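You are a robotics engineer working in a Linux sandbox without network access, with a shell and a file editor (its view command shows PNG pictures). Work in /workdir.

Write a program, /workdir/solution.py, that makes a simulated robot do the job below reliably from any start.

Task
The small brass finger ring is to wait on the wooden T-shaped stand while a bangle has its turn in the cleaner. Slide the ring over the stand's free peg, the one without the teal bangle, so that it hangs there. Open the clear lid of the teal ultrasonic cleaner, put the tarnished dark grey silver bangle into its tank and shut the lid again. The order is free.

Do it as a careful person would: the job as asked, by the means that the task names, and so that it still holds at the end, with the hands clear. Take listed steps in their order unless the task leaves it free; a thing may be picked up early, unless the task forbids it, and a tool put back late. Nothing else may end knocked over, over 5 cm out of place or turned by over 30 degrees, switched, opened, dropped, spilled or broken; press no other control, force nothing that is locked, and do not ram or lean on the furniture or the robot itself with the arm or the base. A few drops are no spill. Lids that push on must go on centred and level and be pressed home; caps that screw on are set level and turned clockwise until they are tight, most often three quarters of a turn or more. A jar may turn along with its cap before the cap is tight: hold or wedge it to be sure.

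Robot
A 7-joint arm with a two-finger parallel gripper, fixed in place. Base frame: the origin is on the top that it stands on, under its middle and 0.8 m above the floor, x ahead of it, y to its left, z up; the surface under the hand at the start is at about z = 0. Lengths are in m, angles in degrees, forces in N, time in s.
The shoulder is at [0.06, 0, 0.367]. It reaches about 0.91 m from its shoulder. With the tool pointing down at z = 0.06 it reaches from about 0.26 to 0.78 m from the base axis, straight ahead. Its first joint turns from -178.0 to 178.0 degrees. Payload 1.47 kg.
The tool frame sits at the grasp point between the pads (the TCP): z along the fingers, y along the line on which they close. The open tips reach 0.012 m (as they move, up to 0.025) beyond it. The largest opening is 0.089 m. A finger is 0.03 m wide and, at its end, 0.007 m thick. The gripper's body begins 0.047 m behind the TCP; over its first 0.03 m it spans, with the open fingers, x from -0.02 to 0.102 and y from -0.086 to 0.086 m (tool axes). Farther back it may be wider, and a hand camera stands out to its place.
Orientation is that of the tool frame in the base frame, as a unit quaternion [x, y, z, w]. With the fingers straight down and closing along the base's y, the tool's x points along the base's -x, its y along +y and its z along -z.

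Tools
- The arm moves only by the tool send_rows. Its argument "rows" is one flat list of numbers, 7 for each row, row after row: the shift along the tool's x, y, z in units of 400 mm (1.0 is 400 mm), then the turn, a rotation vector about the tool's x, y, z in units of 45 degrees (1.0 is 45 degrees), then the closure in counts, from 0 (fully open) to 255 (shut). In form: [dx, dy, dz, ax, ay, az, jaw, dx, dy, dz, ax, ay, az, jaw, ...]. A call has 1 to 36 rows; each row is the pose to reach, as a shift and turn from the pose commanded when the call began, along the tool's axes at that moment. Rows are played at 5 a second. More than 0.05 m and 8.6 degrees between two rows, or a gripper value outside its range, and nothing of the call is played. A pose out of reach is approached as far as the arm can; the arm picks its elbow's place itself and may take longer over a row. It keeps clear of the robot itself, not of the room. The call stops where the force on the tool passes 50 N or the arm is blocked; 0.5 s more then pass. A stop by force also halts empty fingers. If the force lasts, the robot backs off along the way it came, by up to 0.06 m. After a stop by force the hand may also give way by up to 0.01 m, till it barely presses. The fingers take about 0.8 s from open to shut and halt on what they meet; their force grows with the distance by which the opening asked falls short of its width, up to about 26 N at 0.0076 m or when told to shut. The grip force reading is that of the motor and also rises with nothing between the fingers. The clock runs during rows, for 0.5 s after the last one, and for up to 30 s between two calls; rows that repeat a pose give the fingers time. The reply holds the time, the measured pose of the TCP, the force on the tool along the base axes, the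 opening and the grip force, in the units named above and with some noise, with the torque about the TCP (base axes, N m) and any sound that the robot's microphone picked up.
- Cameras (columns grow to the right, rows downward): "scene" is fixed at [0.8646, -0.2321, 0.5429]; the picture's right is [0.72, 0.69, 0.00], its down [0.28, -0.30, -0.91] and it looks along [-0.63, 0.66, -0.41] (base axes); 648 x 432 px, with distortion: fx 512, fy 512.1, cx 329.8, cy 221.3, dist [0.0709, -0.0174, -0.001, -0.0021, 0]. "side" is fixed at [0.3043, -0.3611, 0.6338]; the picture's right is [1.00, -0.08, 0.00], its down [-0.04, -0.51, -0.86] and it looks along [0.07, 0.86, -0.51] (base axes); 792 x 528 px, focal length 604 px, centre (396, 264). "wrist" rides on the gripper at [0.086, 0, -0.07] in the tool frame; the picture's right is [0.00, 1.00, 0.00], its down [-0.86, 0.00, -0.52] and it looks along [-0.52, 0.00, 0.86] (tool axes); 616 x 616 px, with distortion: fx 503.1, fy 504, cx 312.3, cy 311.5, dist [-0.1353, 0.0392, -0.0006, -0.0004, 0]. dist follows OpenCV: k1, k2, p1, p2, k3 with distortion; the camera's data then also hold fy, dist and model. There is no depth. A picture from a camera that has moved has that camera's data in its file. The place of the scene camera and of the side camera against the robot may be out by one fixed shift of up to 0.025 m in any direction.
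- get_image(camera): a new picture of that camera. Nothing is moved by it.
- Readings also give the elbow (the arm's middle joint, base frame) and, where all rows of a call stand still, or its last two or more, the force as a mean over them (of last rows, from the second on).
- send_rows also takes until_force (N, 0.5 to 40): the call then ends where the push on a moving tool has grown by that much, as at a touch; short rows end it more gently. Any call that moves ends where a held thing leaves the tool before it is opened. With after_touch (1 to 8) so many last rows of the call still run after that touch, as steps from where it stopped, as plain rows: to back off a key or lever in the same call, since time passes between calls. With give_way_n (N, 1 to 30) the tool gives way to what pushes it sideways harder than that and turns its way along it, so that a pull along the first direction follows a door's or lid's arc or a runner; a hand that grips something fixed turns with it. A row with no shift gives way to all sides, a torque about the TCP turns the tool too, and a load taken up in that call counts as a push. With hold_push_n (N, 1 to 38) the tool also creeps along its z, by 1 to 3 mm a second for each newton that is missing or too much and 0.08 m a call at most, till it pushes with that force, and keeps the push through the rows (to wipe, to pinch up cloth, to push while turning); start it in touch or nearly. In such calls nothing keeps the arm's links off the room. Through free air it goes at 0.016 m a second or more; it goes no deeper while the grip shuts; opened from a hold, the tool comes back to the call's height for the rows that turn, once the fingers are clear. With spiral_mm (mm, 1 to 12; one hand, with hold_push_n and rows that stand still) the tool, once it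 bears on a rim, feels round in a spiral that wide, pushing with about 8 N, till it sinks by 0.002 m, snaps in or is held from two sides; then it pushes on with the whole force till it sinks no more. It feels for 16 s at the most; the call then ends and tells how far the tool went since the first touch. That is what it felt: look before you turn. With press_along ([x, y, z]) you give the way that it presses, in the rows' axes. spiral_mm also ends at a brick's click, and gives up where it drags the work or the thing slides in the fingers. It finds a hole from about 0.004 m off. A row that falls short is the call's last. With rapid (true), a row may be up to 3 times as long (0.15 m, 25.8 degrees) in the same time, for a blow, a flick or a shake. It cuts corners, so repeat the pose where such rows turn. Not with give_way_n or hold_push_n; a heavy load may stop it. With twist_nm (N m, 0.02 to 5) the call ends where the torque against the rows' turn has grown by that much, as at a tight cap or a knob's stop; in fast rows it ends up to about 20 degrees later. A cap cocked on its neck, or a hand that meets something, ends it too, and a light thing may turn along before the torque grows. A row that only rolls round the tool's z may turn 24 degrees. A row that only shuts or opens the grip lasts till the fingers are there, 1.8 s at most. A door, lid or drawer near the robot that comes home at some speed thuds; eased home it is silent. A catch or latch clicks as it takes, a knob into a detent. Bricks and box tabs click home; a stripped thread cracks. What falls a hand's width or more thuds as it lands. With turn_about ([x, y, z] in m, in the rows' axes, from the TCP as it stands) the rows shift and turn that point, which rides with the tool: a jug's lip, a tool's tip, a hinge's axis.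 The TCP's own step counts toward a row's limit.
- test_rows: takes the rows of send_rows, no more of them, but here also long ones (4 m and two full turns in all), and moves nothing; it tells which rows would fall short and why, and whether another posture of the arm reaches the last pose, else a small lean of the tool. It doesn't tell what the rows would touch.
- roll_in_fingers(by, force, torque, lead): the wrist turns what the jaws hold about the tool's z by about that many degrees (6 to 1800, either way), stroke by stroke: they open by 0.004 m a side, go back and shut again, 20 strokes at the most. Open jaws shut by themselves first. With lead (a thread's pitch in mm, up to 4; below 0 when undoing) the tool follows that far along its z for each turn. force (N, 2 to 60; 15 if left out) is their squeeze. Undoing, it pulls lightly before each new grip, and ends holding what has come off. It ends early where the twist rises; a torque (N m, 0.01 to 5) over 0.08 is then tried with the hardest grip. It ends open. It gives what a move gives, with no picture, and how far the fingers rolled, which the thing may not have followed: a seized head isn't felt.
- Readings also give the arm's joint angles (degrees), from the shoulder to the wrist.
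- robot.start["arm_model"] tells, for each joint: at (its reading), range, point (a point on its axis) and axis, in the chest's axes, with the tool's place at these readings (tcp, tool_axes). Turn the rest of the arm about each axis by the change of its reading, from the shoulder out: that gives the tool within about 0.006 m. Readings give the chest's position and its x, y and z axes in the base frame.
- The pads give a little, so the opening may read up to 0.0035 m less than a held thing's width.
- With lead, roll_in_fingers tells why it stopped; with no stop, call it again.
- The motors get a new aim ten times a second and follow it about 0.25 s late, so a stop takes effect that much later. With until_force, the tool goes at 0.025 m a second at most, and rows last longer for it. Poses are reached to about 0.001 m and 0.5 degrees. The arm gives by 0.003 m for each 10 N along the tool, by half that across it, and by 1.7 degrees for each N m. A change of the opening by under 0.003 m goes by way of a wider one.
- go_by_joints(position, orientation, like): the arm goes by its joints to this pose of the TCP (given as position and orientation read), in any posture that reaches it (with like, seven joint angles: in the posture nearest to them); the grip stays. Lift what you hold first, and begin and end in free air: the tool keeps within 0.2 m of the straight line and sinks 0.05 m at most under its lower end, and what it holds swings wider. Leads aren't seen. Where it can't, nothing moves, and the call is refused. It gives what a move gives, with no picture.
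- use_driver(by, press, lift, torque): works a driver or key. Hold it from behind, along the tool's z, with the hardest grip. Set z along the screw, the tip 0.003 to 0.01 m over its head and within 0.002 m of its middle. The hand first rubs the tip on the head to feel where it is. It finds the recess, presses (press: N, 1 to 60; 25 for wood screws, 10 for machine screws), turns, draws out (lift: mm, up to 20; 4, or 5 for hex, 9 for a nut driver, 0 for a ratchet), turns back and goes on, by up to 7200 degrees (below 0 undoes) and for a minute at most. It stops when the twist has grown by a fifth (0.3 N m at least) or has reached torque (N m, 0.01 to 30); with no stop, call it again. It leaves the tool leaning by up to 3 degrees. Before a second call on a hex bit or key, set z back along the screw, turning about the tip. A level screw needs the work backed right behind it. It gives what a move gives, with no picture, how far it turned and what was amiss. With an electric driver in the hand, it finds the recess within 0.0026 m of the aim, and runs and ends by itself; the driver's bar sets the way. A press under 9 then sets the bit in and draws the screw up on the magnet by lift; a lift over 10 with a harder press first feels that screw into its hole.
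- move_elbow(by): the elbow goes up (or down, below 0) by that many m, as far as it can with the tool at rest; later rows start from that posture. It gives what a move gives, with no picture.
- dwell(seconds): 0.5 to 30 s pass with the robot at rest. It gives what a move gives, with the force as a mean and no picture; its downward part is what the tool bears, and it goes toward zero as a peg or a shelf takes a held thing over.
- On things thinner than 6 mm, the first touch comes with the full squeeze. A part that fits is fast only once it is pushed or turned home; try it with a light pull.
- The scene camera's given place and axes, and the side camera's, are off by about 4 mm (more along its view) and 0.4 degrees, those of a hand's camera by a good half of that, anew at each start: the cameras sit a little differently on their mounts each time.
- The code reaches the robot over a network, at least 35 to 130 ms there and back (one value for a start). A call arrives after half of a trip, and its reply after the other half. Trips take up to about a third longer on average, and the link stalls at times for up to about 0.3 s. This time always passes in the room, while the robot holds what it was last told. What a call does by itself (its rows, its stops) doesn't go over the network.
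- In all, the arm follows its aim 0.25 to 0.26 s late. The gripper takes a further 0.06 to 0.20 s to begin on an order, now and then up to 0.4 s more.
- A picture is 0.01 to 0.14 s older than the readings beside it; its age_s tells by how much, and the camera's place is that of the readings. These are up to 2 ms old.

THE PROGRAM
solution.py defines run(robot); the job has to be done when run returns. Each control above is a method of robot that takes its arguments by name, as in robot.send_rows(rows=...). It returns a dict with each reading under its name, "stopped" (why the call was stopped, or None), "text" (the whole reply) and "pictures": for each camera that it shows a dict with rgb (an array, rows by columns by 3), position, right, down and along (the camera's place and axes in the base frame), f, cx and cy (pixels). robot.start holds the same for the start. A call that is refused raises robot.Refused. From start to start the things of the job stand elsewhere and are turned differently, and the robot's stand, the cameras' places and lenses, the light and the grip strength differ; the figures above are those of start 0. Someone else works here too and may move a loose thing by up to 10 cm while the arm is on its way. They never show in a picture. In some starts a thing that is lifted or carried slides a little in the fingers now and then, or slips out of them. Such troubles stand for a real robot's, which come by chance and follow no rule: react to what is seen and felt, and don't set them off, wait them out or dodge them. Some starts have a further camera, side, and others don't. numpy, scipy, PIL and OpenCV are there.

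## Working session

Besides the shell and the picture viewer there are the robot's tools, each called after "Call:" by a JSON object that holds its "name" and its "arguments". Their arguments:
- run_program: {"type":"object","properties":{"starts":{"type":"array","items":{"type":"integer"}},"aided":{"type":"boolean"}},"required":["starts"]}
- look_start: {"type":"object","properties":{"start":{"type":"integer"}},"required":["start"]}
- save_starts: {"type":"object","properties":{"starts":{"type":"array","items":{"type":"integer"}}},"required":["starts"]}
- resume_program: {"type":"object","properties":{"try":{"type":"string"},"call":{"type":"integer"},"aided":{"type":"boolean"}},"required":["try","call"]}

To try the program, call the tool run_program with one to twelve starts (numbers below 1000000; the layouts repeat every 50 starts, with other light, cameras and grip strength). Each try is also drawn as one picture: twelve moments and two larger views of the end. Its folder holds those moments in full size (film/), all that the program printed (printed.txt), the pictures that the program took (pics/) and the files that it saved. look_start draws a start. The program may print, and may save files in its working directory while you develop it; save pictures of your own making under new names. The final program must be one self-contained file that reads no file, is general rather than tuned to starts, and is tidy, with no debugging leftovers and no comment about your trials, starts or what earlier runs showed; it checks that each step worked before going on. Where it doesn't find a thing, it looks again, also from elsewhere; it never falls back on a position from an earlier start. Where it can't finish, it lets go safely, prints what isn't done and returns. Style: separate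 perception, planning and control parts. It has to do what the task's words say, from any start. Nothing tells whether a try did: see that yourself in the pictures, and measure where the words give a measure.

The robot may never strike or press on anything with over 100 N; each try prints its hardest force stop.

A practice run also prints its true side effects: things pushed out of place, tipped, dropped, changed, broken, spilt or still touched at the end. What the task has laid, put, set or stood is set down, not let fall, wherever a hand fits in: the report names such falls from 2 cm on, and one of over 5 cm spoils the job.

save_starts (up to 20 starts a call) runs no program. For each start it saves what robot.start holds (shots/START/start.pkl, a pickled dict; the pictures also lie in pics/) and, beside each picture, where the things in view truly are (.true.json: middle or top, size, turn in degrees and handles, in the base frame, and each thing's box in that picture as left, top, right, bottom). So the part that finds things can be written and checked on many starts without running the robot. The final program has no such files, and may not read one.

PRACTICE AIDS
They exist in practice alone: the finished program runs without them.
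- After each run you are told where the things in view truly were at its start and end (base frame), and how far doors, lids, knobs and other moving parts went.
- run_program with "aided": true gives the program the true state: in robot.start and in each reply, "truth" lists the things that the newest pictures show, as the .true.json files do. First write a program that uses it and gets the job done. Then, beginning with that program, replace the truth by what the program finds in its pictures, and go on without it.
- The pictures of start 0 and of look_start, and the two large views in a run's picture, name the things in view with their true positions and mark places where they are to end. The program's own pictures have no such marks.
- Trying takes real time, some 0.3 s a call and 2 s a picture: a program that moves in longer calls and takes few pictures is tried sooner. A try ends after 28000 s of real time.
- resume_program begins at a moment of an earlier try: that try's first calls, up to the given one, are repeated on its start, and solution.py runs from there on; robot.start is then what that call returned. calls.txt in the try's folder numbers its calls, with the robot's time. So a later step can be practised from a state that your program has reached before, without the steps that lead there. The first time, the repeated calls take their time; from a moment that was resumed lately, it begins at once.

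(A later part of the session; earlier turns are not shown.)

```bash
cd /workdir; cat > tab.py <<'E'
import pickle,json,glob,numpy as np,cv2
ims={'scene':[], 'side':[], 'wrist':[]}
for i in range(35):
    s=pickle.load(open(f'shots/{i}/start.pkl','rb'))
    T={}
    for f in glob.glob(f'shots/{i}/pics/*.true.json'):
        for t in json.load(open(f))['things']: T[t['name']]=t
    P=s['pictures']
    print(i,len(P),T['grimy brass ring']['centre'][:2],T['grimy silver bangle']['centre'][:2],[ (n[:5],t['top'],t['yaw']) for n,t in T.items() if 'peg' in n],T["cleaner's lid"]['pivot'],T["cleaner's lid"]['axis'],P['scene']['position'],P['scene']['rgb'].shape,P['wrist']['rgb'].shape,P['wrist']['f'],P['side']['position'] if 'side' in P else None)
    for c in ims:
        if c in P:
            im=cv2.resize(P[c]['rgb'],(480,320) if c!='wrist' else (380,380),interpolation=cv2.INTER_AREA)[:,:,::-1].copy()
            cv2.putText(im,str(i),(5,20),0,0.7,(0,0,255),2); ims[c].append(im)
import os; os.makedirs('v',exist_ok=True)
for c in ims:
    L=ims[c][:16]
    cv2.imwrite(f'v/{c}.jpg',np.vstack([np.hstack(L[k:k+4]) for k in range(0,16,4)]))
E
python tab.py
```

```text
0 3 [0.384, 0.232] [0.461, 0.187] [('right', [0.447, 0.43, 0.215], 0.0)] [0.56, 0.424, 0.095] [-1.0, 0.0, 0.0] [ 0.8646 -0.2321  0.5429] (432, 648, 3) (616, 616, 3) 503.1 [ 0.3043 -0.3611  0.6338]
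1 3 [0.545, 0.119] [0.661, 0.091] [('right', [0.447, 0.43, 0.215], 0.0)] [0.56, 0.424, 0.095] [-1.0, 0.0, 0.0] [ 0.4856 -0.517   0.5676] (432, 648, 3) (616, 616, 3) 503.1 [ 0.1937 -0.7478  1.451 ]
2 3 [0.27, 0.056] [0.484, 0.05] [('right', [0.397, 0.43, 0.215], 0.0)] [0.51, 0.424, 0.095] [-1.0, 0.0, 0.0] [ 0.9108 -0.3442  0.3894] (432, 648, 3) (616, 616, 3) 503.1 [ 0.2422 -0.4068  0.7921]
3 3 [0.575, 0.049] [0.502, -0.023] [('right', [0.397, 0.43, 0.215], 0.0)] [0.51, 0.424, 0.095] [-1.0, 0.0, 0.0] [ 0.9987 -0.7203  0.4969] (432, 648, 3) (616, 616, 3) 503.1 [ 0.3598 -0.4307  0.7128]
4 3 [0.317, 0.087] [0.427, -0.021] [('right', [0.447, 0.43, 0.215], 0.0)] [0.56, 0.424, 0.095] [-1.0, 0.0, 0.0] [1.0895 0.4186 0.5216] (432, 648, 3) (616, 616, 3) 503.1 [ 0.5481 -0.585   1.0865]
5 3 [0.58, 0.084] [0.431, 0.057] [('right', [0.397, 0.43, 0.215], 0.0)] [0.51, 0.424, 0.095] [-1.0, 0.0, 0.0] [ 0.8143 -0.426   0.3505] (432, 648, 3) (616, 616, 3) 503.1 [-0.1612  0.4372  0.7318]
6 3 [0.685, 0.081] [0.813, 0.239] [('right', [0.497, 0.43, 0.215], 0.0)] [0.61, 0.424, 0.095] [-1.0, 0.0, 0.0] [ 0.3477 -0.512   0.5278] (432, 648, 3) (616, 616, 3) 503.1 [ 0.9476 -0.7059  0.8293]
7 3 [0.602, 0.113] [0.399, 0.285] [('right', [0.447, 0.43, 0.215], 0.0)] [0.56, 0.424, 0.095] [-1.0, 0.0, 0.0] [-0.2276  0.5794  0.4358] (432, 648, 3) (616, 616, 3) 503.1 [ 0.7271 -0.4865  1.0878]
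8 3 [0.439, 0.167] [0.589, 0.096] [('right', [0.397, 0.43, 0.215], 0.0)] [0.51, 0.424, 0.095] [-1.0, 0.0, 0.0] [ 0.1943 -0.497   0.4748] (432, 648, 3) (616, 616, 3) 503.1 [ 0.2368 -0.6984  1.4588]
9 3 [0.726, 0.233] [0.682, 0.13] [('right', [0.497, 0.43, 0.215], 0.0)] [0.61, 0.424, 0.095] [-1.0, 0.0, 0.0] [ 0.6096 -0.5565  0.406 ] (432, 648, 3) (616, 616, 3) 503.1 [-0.2481  0.4406  1.0374]
10 3 [0.68, 0.238] [0.465, 0.1] [('right', [0.447, 0.43, 0.215], 0.0)] [0.56, 0.424, 0.095] [-1.0, 0.0, 0.0] [ 0.9941 -0.3138  0.3494] (432, 648, 3) (616, 616, 3) 503.1 [ 0.675  -0.6145  0.9447]
11 3 [0.604, 0.231] [0.452, 0.26] [('right', [0.497, 0.43, 0.215], 0.0)] [0.61, 0.424, 0.095] [-1.0, 0.0, 0.0] [ 0.9542 -0.2634  0.4489] (432, 648, 3) (616, 616, 3) 503.1 [ 0.5329 -0.6083  0.9614]
12 3 [0.732, 0.125] [0.531, 0.099] [('right', [0.497, 0.43, 0.215], 0.0)] [0.61, 0.424, 0.095] [-1.0, 0.0, 0.0] [ 0.7731 -0.775   0.6832] (432, 648, 3) (616, 616, 3) 503.1 [ 0.4577 -0.236   0.8602]
13 3 [0.578, 0.102] [0.498, 0.145] [('right', [0.397, 0.43, 0.215], 0.0)] [0.51, 0.424, 0.095] [-1.0, 0.0, 0.0] [1.1398 0.2761 0.3581] (432, 648, 3) (616, 616, 3) 503.1 [ 0.504  -0.4109  0.6709]
14 3 [0.537, 0.02] [0.603, -0.032] [('right', [0.497, 0.43, 0.215], 0.0)] [0.61, 0.424, 0.095] [-1.0, 0.0, 0.0] [ 0.5118 -0.5511  0.5665] (432, 648, 3) (616, 616, 3) 503.1 [ 0.5686 -0.9395  1.3121]
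15 3 [0.611, 0.053] [0.469, 0.138] [('right', [0.447, 0.43, 0.215], 0.0)] [0.56, 0.424, 0.095] [-1.0, 0.0, 0.0] [ 0.7955 -0.441   0.5128] (432, 648, 3) (616, 616, 3) 503.1 [ 0.4925 -0.5896  1.0582]
16 3 [0.321, 0.061] [0.649, 0.055] [('right', [0.447, 0.43, 0.215], 0.0)] [0.56, 0.424, 0.095] [-1.0, 0.0, 0.0] [1.1673 0.4366 0.3747] (432, 648, 3) (616, 616, 3) 503.1 [ 0.879  -0.7042  0.804 ]
17 3 [0.278, 0.042] [0.386, 0.058] [('right', [0.447, 0.43, 0.215], 0.0)] [0.56, 0.424, 0.095] [-1.0, 0.0, 0.0] [1.0316 0.5932 0.4573] (432, 648, 3) (616, 616, 3) 503.1 [-0.3449  0.387   0.6658]
18 3 [0.452, 0.17] [0.503, 0.046] [('right', [0.447, 0.43, 0.215], 0.0)] [0.56, 0.424, 0.095] [-1.0, 0.0, 0.0] [ 0.9553 -0.304   0.382 ] (432, 648, 3) (616, 616, 3) 503.1 [ 0.7828 -0.5393  0.9671]
19 3 [0.592, 0.028] [0.679, 0.161] [('right', [0.497, 0.43, 0.215], 0.0)] [0.61, 0.424, 0.095] [-1.0, 0.0, 0.0] [ 0.3927 -0.5759  0.511 ] (432, 648, 3) (616, 616, 3) 503.1 [ 1.1882 -0.8316  1.1819]
20 3 [0.273, 0.073] [0.443, 0.063] [('right', [0.397, 0.43, 0.215], 0.0)] [0.51, 0.424, 0.095] [-1.0, 0.0, 0.0] [ 0.8901 -0.3478  0.4109] (432, 648, 3) (616, 616, 3) 503.1 [-0.2816  0.4255  0.7361]
21 3 [0.471, 0.409] [0.291, 0.333] [('right', [0.624, 0.016, 0.215], -135.0)] [0.54, -0.059, 0.095] [0.71, 0.71, 0.0] [-0.2427  0.544   0.515 ] (432, 648, 3) (616, 616, 3) 503.1 [0.9312 0.2981 0.8269]
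22 3 [0.63, 0.198] [0.576, 0.061] [('right', [0.447, 0.43, 0.215], 0.0)] [0.56, 0.424, 0.095] [-1.0, 0.0, 0.0] [ 0.836  -0.3807  0.5149] (432, 648, 3) (616, 616, 3) 503.1 [-0.0647  0.3685  0.8034]
23 3 [0.548, 0.115] [0.754, 0.082] [('right', [0.497, 0.43, 0.215], 0.0)] [0.61, 0.424, 0.095] [-1.0, 0.0, 0.0] [ 0.7044 -0.8947  0.4527] (432, 648, 3) (616, 616, 3) 503.1 [ 0.6389 -0.3466  0.7961]
24 3 [0.435, 0.058] [0.444, -0.043] [('right', [0.397, 0.43, 0.215], 0.0)] [0.51, 0.424, 0.095] [-1.0, 0.0, 0.0] [-0.2982  0.5514  0.4458] (432, 648, 3) (616, 616, 3) 503.1 [ 0.7472 -0.6721  0.9051]
25 3 [0.656, 0.22] [0.618, 0.005] [('right', [0.497, 0.43, 0.215], 0.0)] [0.61, 0.424, 0.095] [-1.0, 0.0, 0.0] [ 0.8518 -0.4416  0.4565] (432, 648, 3) (616, 616, 3) 503.1 [-0.0659  0.5413  0.6964]
26 3 [0.644, 0.174] [0.685, 0.112] [('right', [0.497, 0.43, 0.215], 0.0)] [0.61, 0.424, 0.095] [-1.0, 0.0, 0.0] [ 1.2466 -1.0263  0.5665] (432, 648, 3) (616, 616, 3) 503.1 [ 0.7199 -0.6996  0.78  ]
27 3 [0.508, 0.043] [0.49, 0.127] [('right', [0.447, 0.43, 0.215], 0.0)] [0.56, 0.424, 0.095] [-1.0, 0.0, 0.0] [ 1.0758 -0.6838  0.5691] (432, 648, 3) (616, 616, 3) 503.1 [ 0.3331 -0.328   0.831 ]
28 3 [0.656, 0.08] [0.441, -0.009] [('right', [0.497, 0.43, 0.215], 0.0)] [0.61, 0.424, 0.095] [-1.0, 0.0, 0.0] [1.1583 0.5062 0.4466] (432, 648, 3) (616, 616, 3) 503.1 [ 0.296  -0.4186  0.6937]
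29 3 [0.408, 0.074] [0.539, 0.079] [('right', [0.447, 0.43, 0.215], 0.0)] [0.56, 0.424, 0.095] [-1.0, 0.0, 0.0] [ 0.9311 -0.3085  0.5203] (432, 648, 3) (616, 616, 3) 503.1 [-0.2471  0.404   0.6308]
30 3 [0.262, 0.107] [0.556, -0.014] [('right', [0.447, 0.43, 0.215], 0.0)] [0.56, 0.424, 0.095] [-1.0, 0.0, 0.0] [ 0.7451 -0.4996  0.4459] (432, 648, 3) (616, 616, 3) 503.1 [ 0.9518 -0.8175  1.2889]
31 3 [0.563, 0.097] [0.389, 0.021] [('right', [0.447, 0.43, 0.215], 0.0)] [0.56, 0.424, 0.095] [-1.0, 0.0, 0.0] [ 0.0968 -0.7714  0.6665] (432, 648, 3) (616, 616, 3) 503.1 [ 0.646  -0.3238  0.7457]
32 3 [0.613, 0.212] [0.47, 0.009] [('right', [0.497, 0.43, 0.215], 0.0)] [0.61, 0.424, 0.095] [-1.0, 0.0, 0.0] [ 0.9615 -0.784   0.5818] (432, 648, 3) (616, 616, 3) 503.1 [-0.0811  0.5354  0.686 ]
33 3 [0.683, 0.11] [0.561, 0.044] [('right', [0.447, 0.43, 0.215], 0.0)] [0.56, 0.424, 0.095] [-1.0, 0.0, 0.0] [ 0.3276 -0.503   0.54  ] (432, 648, 3) (616, 616, 3) 503.1 [ 0.7855 -0.9332  1.1994]
34 3 [0.427, 0.04] [0.542, -0.029] [('right', [0.447, 0.43, 0.215], 0.0)] [0.56, 0.424, 0.095] [-1.0, 0.0, 0.0] [ 0.2367 -0.5603  0.435 ] (432, 648, 3) (616, 616, 3) 503.1 [ 0.7534 -1.0308  1.1225]
```

View /workdir/v/scene.jpg

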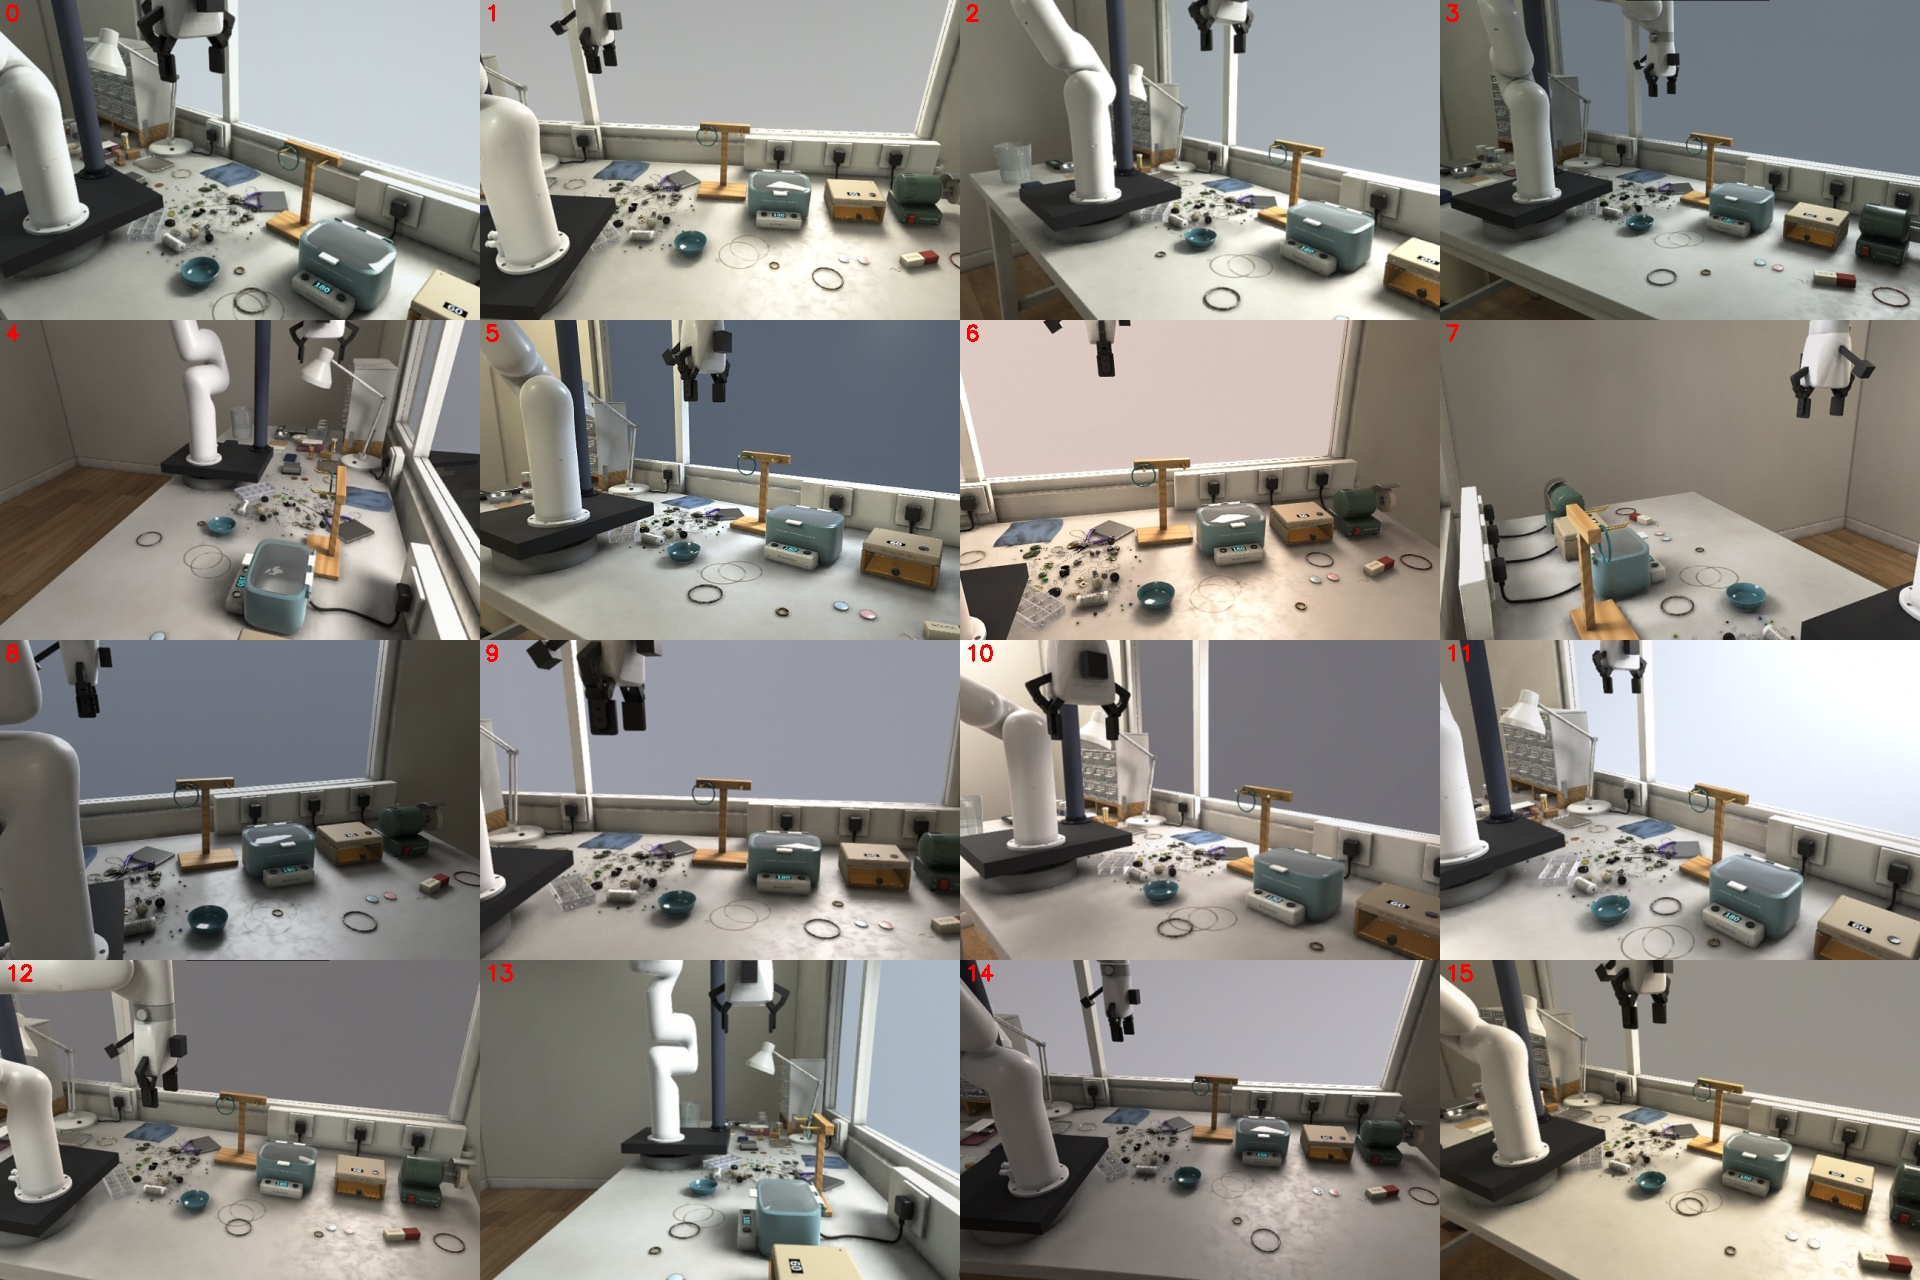

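View /workdir/v/wrist.jpg

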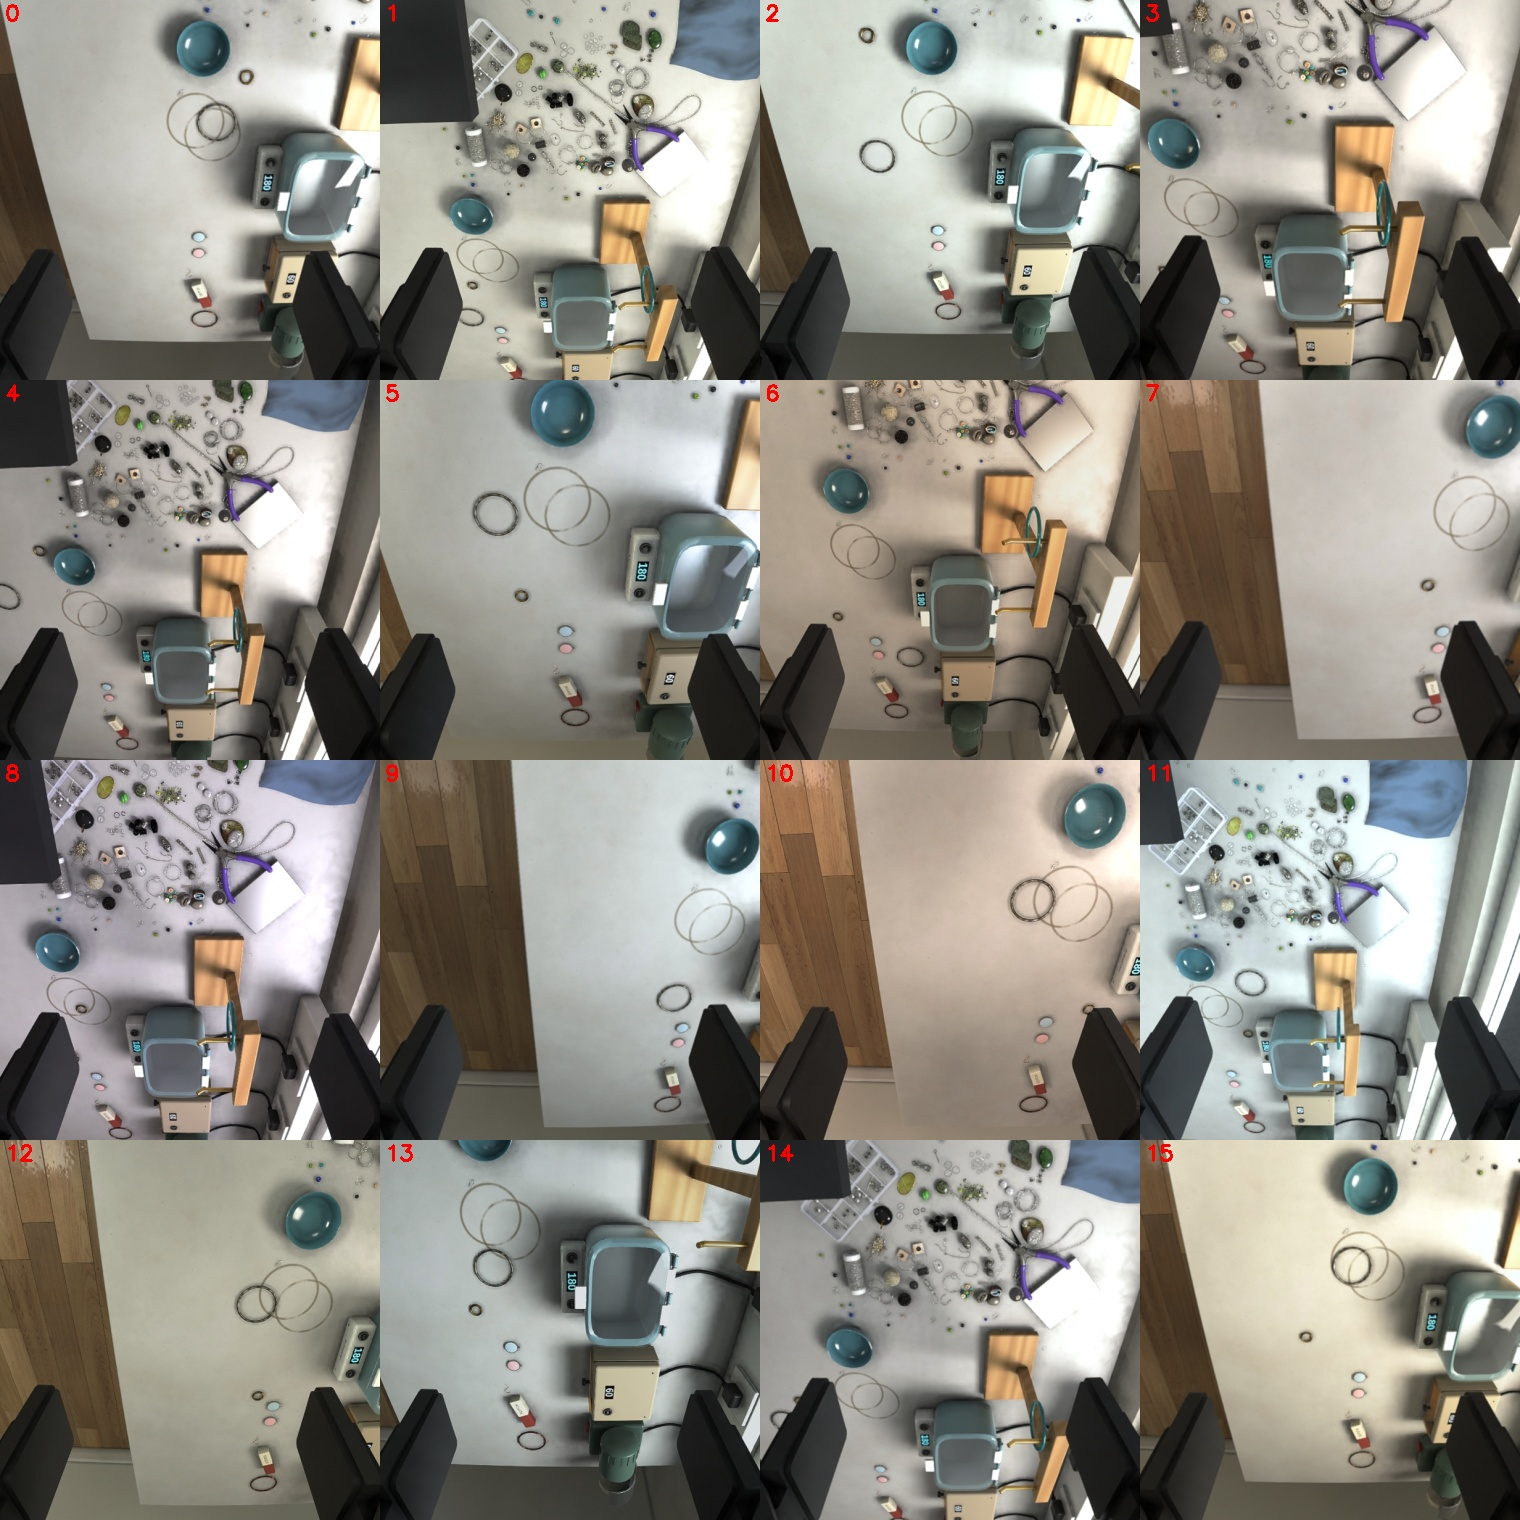

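```bash
cd /workdir; python -c "
import cv2,numpy as np,pickle,json
a=[cv2.imread(f'shots/21/pics/000_{c}.png') for c in ('scene','side','wrist')]
a=[cv2.resize(x,None,fx=616/x.shape[0],fy=616/x.shape[0]) for x in a]
cv2.imwrite('v/a.jpg',np.vstack([np.hstack([a[0],a[2]]),np.hstack([a[1],a[2]*0])]))
s=pickle.load(open('shots/21/start.pkl','rb'));print(s['text']);print(open('shots/21/pics/000_side.true.json').read())
for i in range(35):
    s=pickle.load(open(f'shots/{i}/start.pkl','rb'));p=s['pictures']['wrist'];print(i,s['position'],s['chest position'],np.round(p['position']-s['position'],4),p['along'],p['cx'],p['cy'],p['dist'],s['joint angles'][0])
"
```

```text
time: 0.0
position: [0.364, 0.2859, 0.4376]
orientation: [0.0, 1.0, 0.0, 0.0]
wrist_force: [0.0, -0.3, -0.5]
torque: [-0.02, 0.0, -0.02]
finger_gap: 0.0886
grip_force: 0.0
joint angles: [40.1, -12.0, 2.7, 111.5, 0.6, 80.5, -137.3]
elbow: [0.0511, -0.0064, 0.666]
chest position: [-0.0002, 0.0001, 0.367]
chest axes: [[1.0, 0.0002, 0.0], [-0.0002, 1.0, 0.0], [0.0, 0.0, 1.0]]
{"time_s": 0.0, "things": [{"name": "grimy brass ring", "centre": [0.471, 0.409, 0.002], "size": [0.025, 0.025, 0.006], "yaw": 107.0, "tilt": 0, "foot_top_z": [-0.001, 0.005], "box": [590, 468, 609, 486]}, {"name": "right peg of the stand", "top": [0.624, 0.016, 0.215], "size": [0.006, 0.04], "yaw": -135.0}, {"name": "cleaner's lid", "centre": [0.494, -0.013, 0.095], "handles": [[0.445, 0.036, 0.095]], "moves": "turns", "axis": [0.71, 0.71, 0.0], "pivot": [0.54, -0.059, 0.095], "now": -0.0, "shut_open": [0.0, 100.0], "box": [224, 311, 345, 432]}, {"name": "grimy silver bangle", "centre": [0.291, 0.333, 0.002], "size": [0.069, 0.069, 0.006], "yaw": 135.0, "tilt": 0, "foot_top_z": [-0.001, 0.005], "box": [539, 336, 585, 374]}, {"name": "cleaner's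 tank", "top": [0.495, -0.014, 0.035], "size": [0.12, 0.076], "yaw": -135.0}]}
0 [0.3785, 0.1398, 0.4458] [-0.0001, 0.0001, 0.367] [-0.0865  0.0008  0.0706] [ 5.166e-01 -4.000e-04 -8.562e-01] 312.3 311.5 [-0.1353  0.0392 -0.0006 -0.0004  0.    ] 73.5
1 [0.1009, 0.3429, 0.4095] [-0.0001, 0.0001, 0.3671] [-0.0858 -0.0007  0.0705] [ 0.5177  0.0009 -0.8556] 312.3 311.5 [-0.1353  0.0392 -0.0006 -0.0004  0.    ] 71.1
2 [0.3245, 0.1952, 0.4664] [-0.0001, -0.0, 0.3671] [-0.0867  0.0001  0.0705] [ 0.5176 -0.001  -0.8557] 312.3 311.5 [-0.1353  0.0392 -0.0006 -0.0004  0.    ] 51.5
3 [0.2036, 0.3942, 0.3652] [0.0002, 0.0001, 0.367] [-0.0851 -0.0005  0.0705] [ 0.5163 -0.0015 -0.8564] 312.3 311.5 [-0.1353  0.0392 -0.0006 -0.0004  0.    ] 62.7
4 [0.137, 0.3792, 0.4506] [0.0, 0.0001, 0.3669] [-0.0848  0.      0.0706] [ 5.165e-01  6.000e-04 -8.563e-01] 312.3 311.5 [-0.1353  0.0392 -0.0006 -0.0004  0.    ] 70.0
5 [0.3499, 0.1717, 0.3775] [0.0001, -0.0, 0.367] [-0.0863  0.0004  0.0705] [ 5.174e-01 -7.000e-04 -8.558e-01] 312.3 311.5 [-0.1353  0.0392 -0.0006 -0.0004  0.    ] 60.1
6 [0.3264, 0.3439, 0.4696] [-0.0001, -0.0001, 0.3668] [-0.0865 -0.0004  0.0704] [ 0.5179 -0.0013 -0.8554] 312.3 311.5 [-0.1353  0.0392 -0.0006 -0.0004  0.    ] 42.3
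7 [0.3884, -0.0548, 0.3762] [0.0001, 0.0, 0.367] [-0.0848  0.0003  0.0704] [ 5.171e-01  4.000e-04 -8.560e-01] 312.3 311.5 [-0.1353  0.0392 -0.0006 -0.0004  0.    ] 67.7
8 [0.0987, 0.3964, 0.4079] [0.0001, 0.0001, 0.367] [-0.0859  0.0006  0.0705] [ 5.171e-01 -2.000e-04 -8.559e-01] 312.3 311.5 [-0.1353  0.0392 -0.0006 -0.0004  0.    ] 77.8
9 [0.3863, -0.0665, 0.3924] [0.0001, -0.0002, 0.3671] [-0.0866  0.0005  0.0706] [ 0.5169 -0.0013 -0.856 ] 312.3 311.5 [-0.1353  0.0392 -0.0006 -0.0004  0.    ] 62.2
10 [0.3778, -0.0147, 0.363] [-0.0, 0.0001, 0.3669] [-0.0855  0.0007  0.0705] [ 5.170e-01 -7.000e-04 -8.561e-01] 312.3 311.5 [-0.1353  0.0392 -0.0006 -0.0004  0.    ] 70.5
11 [0.1381, 0.4305, 0.4565] [0.0, 0.0, 0.367] [-0.0863  0.0007  0.0699] [ 5.170e-01 -2.000e-04 -8.559e-01] 312.3 311.5 [-0.1353  0.0392 -0.0006 -0.0004  0.    ] 74.0
12 [0.3938, -0.0105, 0.3912] [0.0003, -0.0001, 0.367] [-0.0851  0.0006  0.0702] [ 0.5174 -0.0019 -0.8558] 312.3 311.5 [-0.1353  0.0392 -0.0006 -0.0004  0.    ] 72.4
13 [0.4077, 0.2793, 0.4376] [-0.0002, -0.0, 0.3671] [-0.0855 -0.0004  0.0705] [ 5.174e-01  7.000e-04 -8.558e-01] 312.3 311.5 [-0.1353  0.0392 -0.0006 -0.0004  0.    ] 33.6
14 [0.1786, 0.3378, 0.3847] [-0.0002, -0.0002, 0.367] [-0.0857 -0.0007  0.0704] [ 0.516  -0.0019 -0.8566] 312.3 311.5 [-0.1353  0.0392 -0.0006 -0.0004  0.    ] 62.3
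15 [0.3824, 0.1058, 0.4406] [0.0, -0.0001, 0.367] [-0.0863  0.      0.0706] [ 5.182e-01  8.000e-04 -8.552e-01] 312.3 311.5 [-0.1353  0.0392 -0.0006 -0.0004  0.    ] 79.4
16 [0.1918, 0.4237, 0.4162] [0.0001, -0.0002, 0.3671] [-0.0853  0.0003  0.0706] [ 5.167e-01  1.000e-04 -8.562e-01] 312.3 311.5 [-0.1353  0.0392 -0.0006 -0.0004  0.    ] 63.9
17 [0.4163, 0.0314, 0.3864] [0.0002, 0.0001, 0.3671] [-0.0856  0.0007  0.0705] [ 5.184e-01 -2.000e-04 -8.552e-01] 312.3 311.5 [-0.1353  0.0392 -0.0006 -0.0004  0.    ] 79.2
18 [0.3914, 0.0175, 0.41] [-0.0, -0.0001, 0.367] [-0.086  -0.0007  0.07  ] [ 0.5166 -0.0013 -0.8562] 312.3 311.5 [-0.1353  0.0392 -0.0006 -0.0004  0.    ] 82.8
19 [0.2099, 0.4019, 0.4326] [-0.0, 0.0002, 0.367] [-0.086  -0.0006  0.0705] [ 5.172e-01 -2.000e-04 -8.559e-01] 312.3 311.5 [-0.1353  0.0392 -0.0006 -0.0004  0.    ] 59.8
20 [0.3909, 0.0245, 0.3682] [-0.0001, 0.0001, 0.3669] [-0.0862 -0.0003  0.0707] [ 5.160e-01 -8.000e-04 -8.566e-01] 312.3 311.5 [-0.1353  0.0392 -0.0006 -0.0004  0.    ] 72.1
21 [0.364, 0.2859, 0.4376] [-0.0002, 0.0001, 0.367] [-0.0861 -0.0006  0.0704] [ 5.171e-01  7.000e-04 -8.559e-01] 312.3 311.5 [-0.1353  0.0392 -0.0006 -0.0004  0.    ] 40.1
22 [0.3587, -0.0254, 0.4562] [0.0, -0.0001, 0.3669] [-0.0863 -0.0004  0.0705] [ 5.164e-01 -4.000e-04 -8.563e-01] 312.3 311.5 [-0.1353  0.0392 -0.0006 -0.0004  0.    ] 72.9
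23 [0.2372, 0.3895, 0.4467] [0.0, 0.0001, 0.3671] [-0.0847  0.0007  0.0707] [ 0.5181 -0.     -0.8553] 312.3 311.5 [-0.1353  0.0392 -0.0006 -0.0004  0.    ] 57.2
24 [0.39, 0.2489, 0.4397] [-0.0, 0.0, 0.367] [-0.086  -0.0005  0.0707] [ 5.180e-01  7.000e-04 -8.554e-01] 312.3 311.5 [-0.1353  0.0392 -0.0006 -0.0004  0.    ] 43.8
25 [0.3973, 0.087, 0.3704] [-0.0, 0.0, 0.3669] [-0.085   0.0004  0.0704] [ 0.5184 -0.0012 -0.8551] 312.3 311.5 [-0.1353  0.0392 -0.0006 -0.0004  0.    ] 84.9
26 [0.3949, 0.2605, 0.4424] [0.0001, 0.0, 0.3671] [-0.0853 -0.0002  0.0707] [ 0.517  -0.0023 -0.856 ] 312.3 311.5 [-0.1353  0.0392 -0.0006 -0.0004  0.    ] 38.9
27 [0.4157, 0.1586, 0.4544] [-0.0001, 0.0001, 0.367] [-0.0852  0.0004  0.0708] [ 5.163e-01 -5.000e-04 -8.564e-01] 312.3 311.5 [-0.1353  0.0392 -0.0006 -0.0004  0.    ] 82.2
28 [0.3313, 0.1505, 0.4088] [-0.0002, 0.0, 0.367] [-0.0865  0.      0.0703] [ 0.5171  0.0009 -0.8559] 312.3 311.5 [-0.1353  0.0392 -0.0006 -0.0004  0.    ] 52.5
29 [0.3914, 0.0039, 0.3983] [0.0002, -0.0001, 0.3669] [-0.0853 -0.0003  0.0707] [ 5.179e-01 -5.000e-04 -8.554e-01] 312.3 311.5 [-0.1353  0.0392 -0.0006 -0.0004  0.    ] 74.2
30 [0.393, -0.0287, 0.4513] [0.0, -0.0, 0.3671] [-0.0853  0.0001  0.0704] [ 5.163e-01  3.000e-04 -8.564e-01] 312.3 311.5 [-0.1353  0.0392 -0.0006 -0.0004  0.    ] -90.8
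31 [0.3129, 0.4327, 0.4465] [-0.0, -0.0001, 0.367] [-0.0861  0.0005  0.0706] [ 5.182e-01  5.000e-04 -8.553e-01] 312.3 311.5 [-0.1353  0.0392 -0.0006 -0.0004  0.    ] 53.4
32 [0.4296, -0.0787, 0.4009] [0.0001, -0.0001, 0.367] [-0.0865  0.0006  0.0705] [ 0.5183 -0.0022 -0.8552] 312.3 311.5 [-0.1353  0.0392 -0.0006 -0.0004  0.    ] 72.3
33 [0.1664, 0.3328, 0.4299] [0.0001, -0.0, 0.3668] [-0.0862 -0.0004  0.0706] [ 5.171e-01 -4.000e-04 -8.560e-01] 312.3 311.5 [-0.1353  0.0392 -0.0006 -0.0004  0.    ] 64.7
34 [0.321, 0.4268, 0.4513] [-0.0, 0.0001, 0.367] [-0.0855 -0.0006  0.0705] [ 5.175e-01  8.000e-04 -8.556e-01] 312.3 311.5 [-0.1353  0.0392 -0.0006 -0.0004  0.    ] 52.2
```

View /workdir/v/a.jpg

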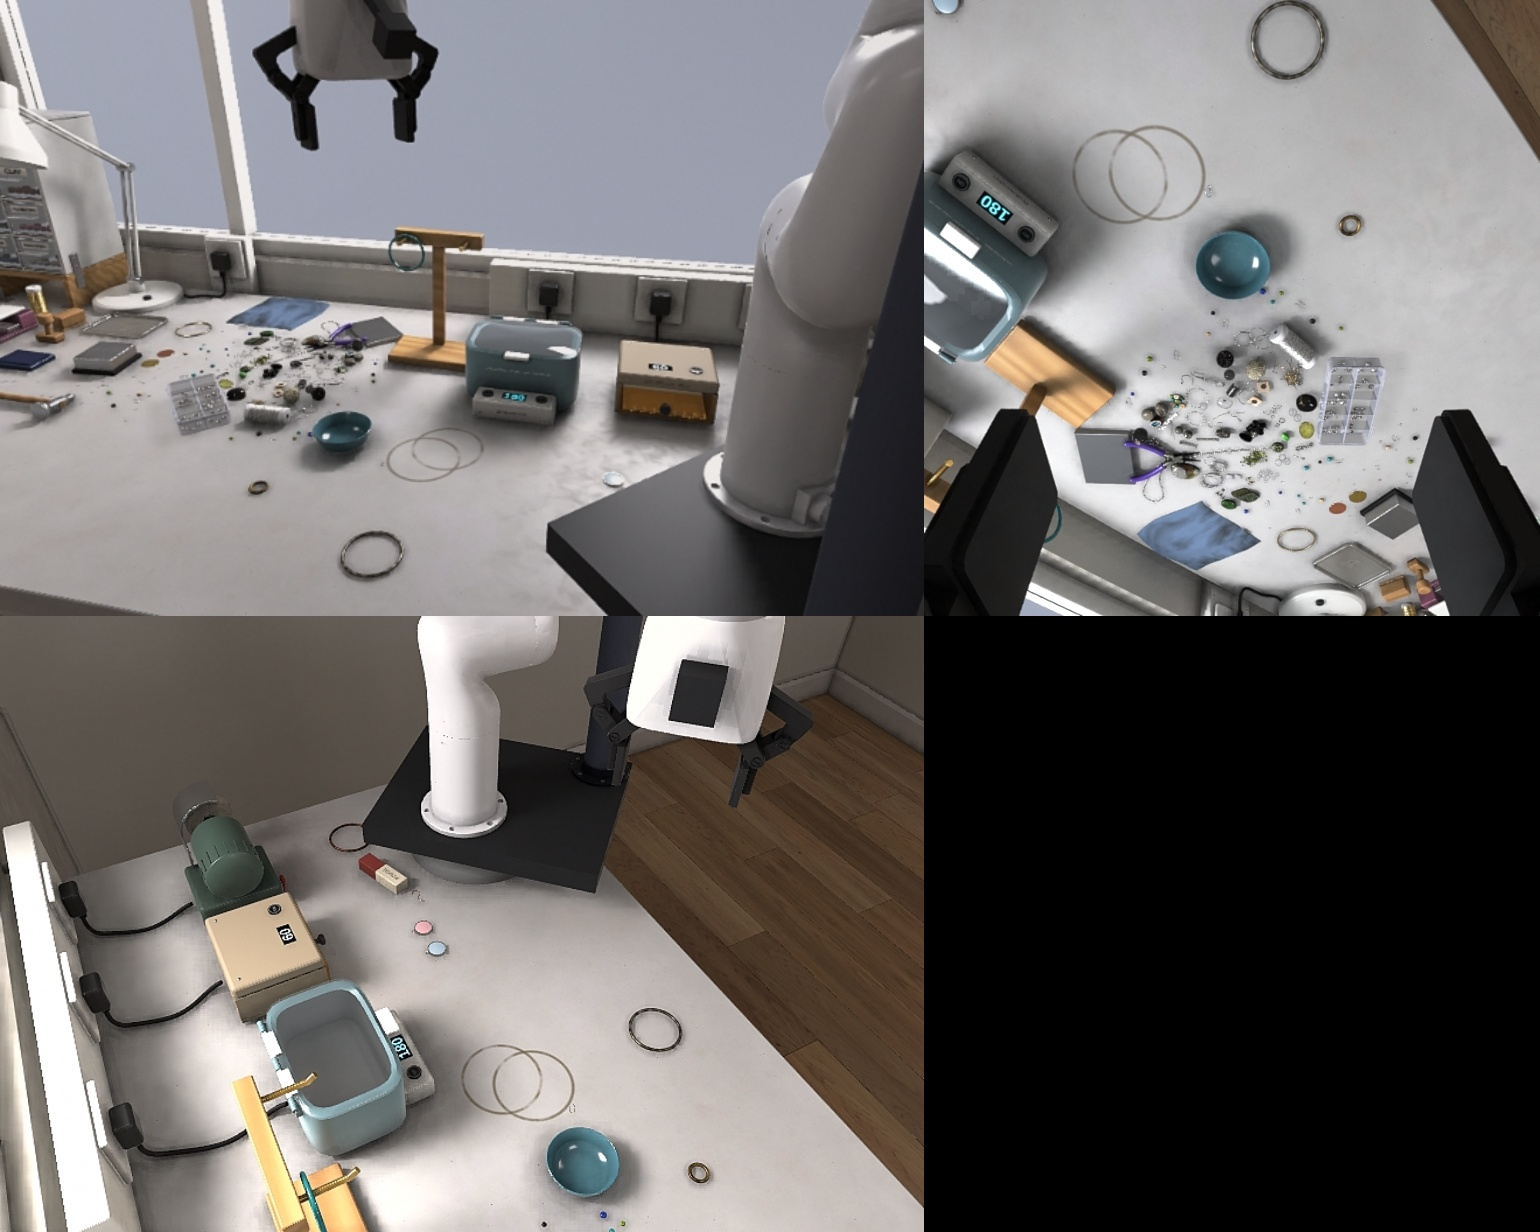

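```bash
mkdir -p /workdir/dev && cd /workdir && cat > dev/base.py <<'E'
import numpy as np, cv2, pickle, time
from scipy.spatial.transform import Rotation as Rot
def unit(v):
    v=np.asarray(v,float); return v/np.linalg.norm(v)
CAM_P=np.array([0.086,0,-0.07]); CAM_R=np.array([[0,1,0],[-0.856,0,-0.517],[-0.517,0,0.856]]).T
def look_pose(cam,target,down):
    a=unit(np.array(target)-cam); d=np.array(down,float); d=unit(d-a*(d@a)); r=np.cross(d,a)
    R=Rot.from_matrix(np.c_[r,d,a]@CAM_R.T).as_matrix()
    return np.array(cam)-R@CAM_P,R
def frame(z,x):
    z=unit(z); x=np.array(x,float); x=unit(x-z*(x@z)); return np.c_[x,np.cross(z,x),z]
class Arm:
    def __init__(s,robot):
        s.r=robot; s.jaw=0; s.upd(robot.start); s.log=[]
    def upd(s,o):
        s.o=o; s.p=np.array(o['position']); s.R=Rot.from_quat(o['orientation']).as_matrix(); return o
    def rows(s,poses,jaw):
        out=[]
        for p,R in poses:
            out+=list(s.R.T@(p-s.p)/0.4)+list(Rot.from_matrix(s.R.T@R).as_rotvec()/np.radians(45))+[jaw]
        return [float(v) for v in out]
    def line(s,p,R,step=0.04,turn=7.5):
        p=np.array(p,float); rv=Rot.from_matrix(s.R.T@R).as_rotvec()
        n=int(max(1,np.ceil(np.linalg.norm(p-s.p)/step),np.ceil(np.degrees(np.linalg.norm(rv))/turn)))
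        return [(s.p+(p-s.p)*k/n,s.R@Rot.from_rotvec(rv*k/n).as_matrix()) for k in range(1,n+1)]
    def play(s,poses,jaw=None,**kw):
        if jaw is not None: s.jaw=jaw
        while poses:
            o=s.upd(s.r.send_rows(rows=s.rows(poses[:36],s.jaw),**kw)); poses=poses[36:]
            if o['stopped']: print('STOP',o['text']); break
        return o
    def move(s,p,R=None,jaw=None,step=0.04,turn=7.5,**kw):
        R=s.R if R is None else R
        o=s.play(s.line(p,R,step,turn),jaw,**kw)
        print('move',np.round(p,4),'err',np.round(s.p-p,4),round(np.degrees(Rot.from_matrix(s.R.T@R).magnitude()),2),o['joint angles'],'F',o['wrist_force'],'gap',o['finger_gap'],o['grip_force'],'t',o['time'])
        return o
    def joints(s,p,R,like=None):
        kw={} if like is None else dict(like=list(like))
        try: o=s.upd(s.r.go_by_joints(position=[float(v) for v in p],orientation=[float(v) for v in Rot.from_matrix(R).as_quat()],**kw))
        except s.r.Refused as e: print('refused',e); return None
        print('joints',np.round(p,4),'err',np.round(s.p-p,4),o['joint angles'],o['elbow'],o['time']); return o
    def grip(s,jaw):
        return s.play([(s.p,s.R)]*2,jaw)
    def snap(s,cam='wrist',tag=''):
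        o=s.r.get_image(camera=cam)
        s.log.append(dict(tag=tag,cam=cam,pic=o['pictures'][cam],p=s.p.copy(),R=s.R.copy(),gap=s.o['finger_gap'],jaw=s.jaw,truth=o.get('truth')))
        return o
    def save(s):
        pickle.dump(s.log,open('log.pkl','wb'))
E
cat > dev/e1.py <<'E'
def run(robot):
    a=Arm(robot)
    D=frame([0,0,-1],[-1,0,0])
    o=a.move([0.4,0.15,0.35],D); print(o['text']); print(o.keys(), list(o.get('pictures',{})))
    o=a.snap(tag='first'); print(o['text'],o.keys())
    # ring and bangle
    a.move([0.384,0.232,0.10],D); a.snap(tag='ring')
    a.move([0.384,0.232,0.04],D); a.snap(tag='ring low')
    a.move([0.461,0.187,0.08],D); a.snap(tag='bangle')
    # cleaner from the left/top
    a.move([0.5,0.25,0.25],D)
    a.move([0.56,0.29,0.16],D); a.snap(tag='tab from left')
    a.move([0.56,0.29,0.30],D); a.snap(tag='tab from left')
    a.move([0.45,0.40,0.30],D); a.snap(tag='peg from above left')
    a.move([0.45,0.40,0.26],D); a.snap(tag='peg from above left')
    a.move([0.45,0.25,0.33],D)
    B=frame([0,0,-1],[0,1,0])
    a.move([0.5,0.25,0.33],B)
    for cam,t in [([0.56,0.34,0.33],[0.56,0.35,0.09]),([0.56,0.15,0.28],[0.56,0.33,0.07]),([0.56,0.14,0.20],[0.56,0.29,0.09])]:
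        p,R=look_pose(cam,t,[0,-1,-1]); a.move(p,R); a.snap(tag='cleaner')
    a.move([0.45,0.25,0.3],a.R)
    H=frame([0,1,0],[0,0,1])
    a.move([0.393,0.22,0.26],H); a.snap(tag='stand')
    a.move([0.447,0.34,0.215],H); a.snap(tag='peg'); a.snap('side'); a.snap('scene')
    a.move([0.40,0.22,0.26],H)
    p,R=look_pose([0.30,0.22,0.27],[0.447,0.42,0.215],[0,0,-1]); a.move(p,R); a.snap(tag='peg oblique')
    p,R=look_pose([0.62,0.27,0.27],[0.447,0.42,0.215],[0,0,-1]); a.move(p,R); a.snap(tag='peg oblique')
    a.move([0.45,0.15,0.35],H)
    # gripper in front of side camera
    G=frame([0,0,-1],[0,1,0])
    a.move([0.40,0.0,0.35],G)
    a.move([0.36,-0.06,0.36],G)
    for j in (0,60,128,180,220,255):
        o=a.grip(j); print(j,o['finger_gap'],o['grip_force'],o['time']); a.snap('side',f'jaw{j}'); a.snap('wrist',f'jaw{j}')
    a.grip(0)
    a.move([0.36,-0.06,0.36],frame([0,0,-1],[1,0,0])); a.snap('side','profile')
    a.save()
E
cat dev/base.py dev/e1.py > solution.py
```

```text
(no output)
```

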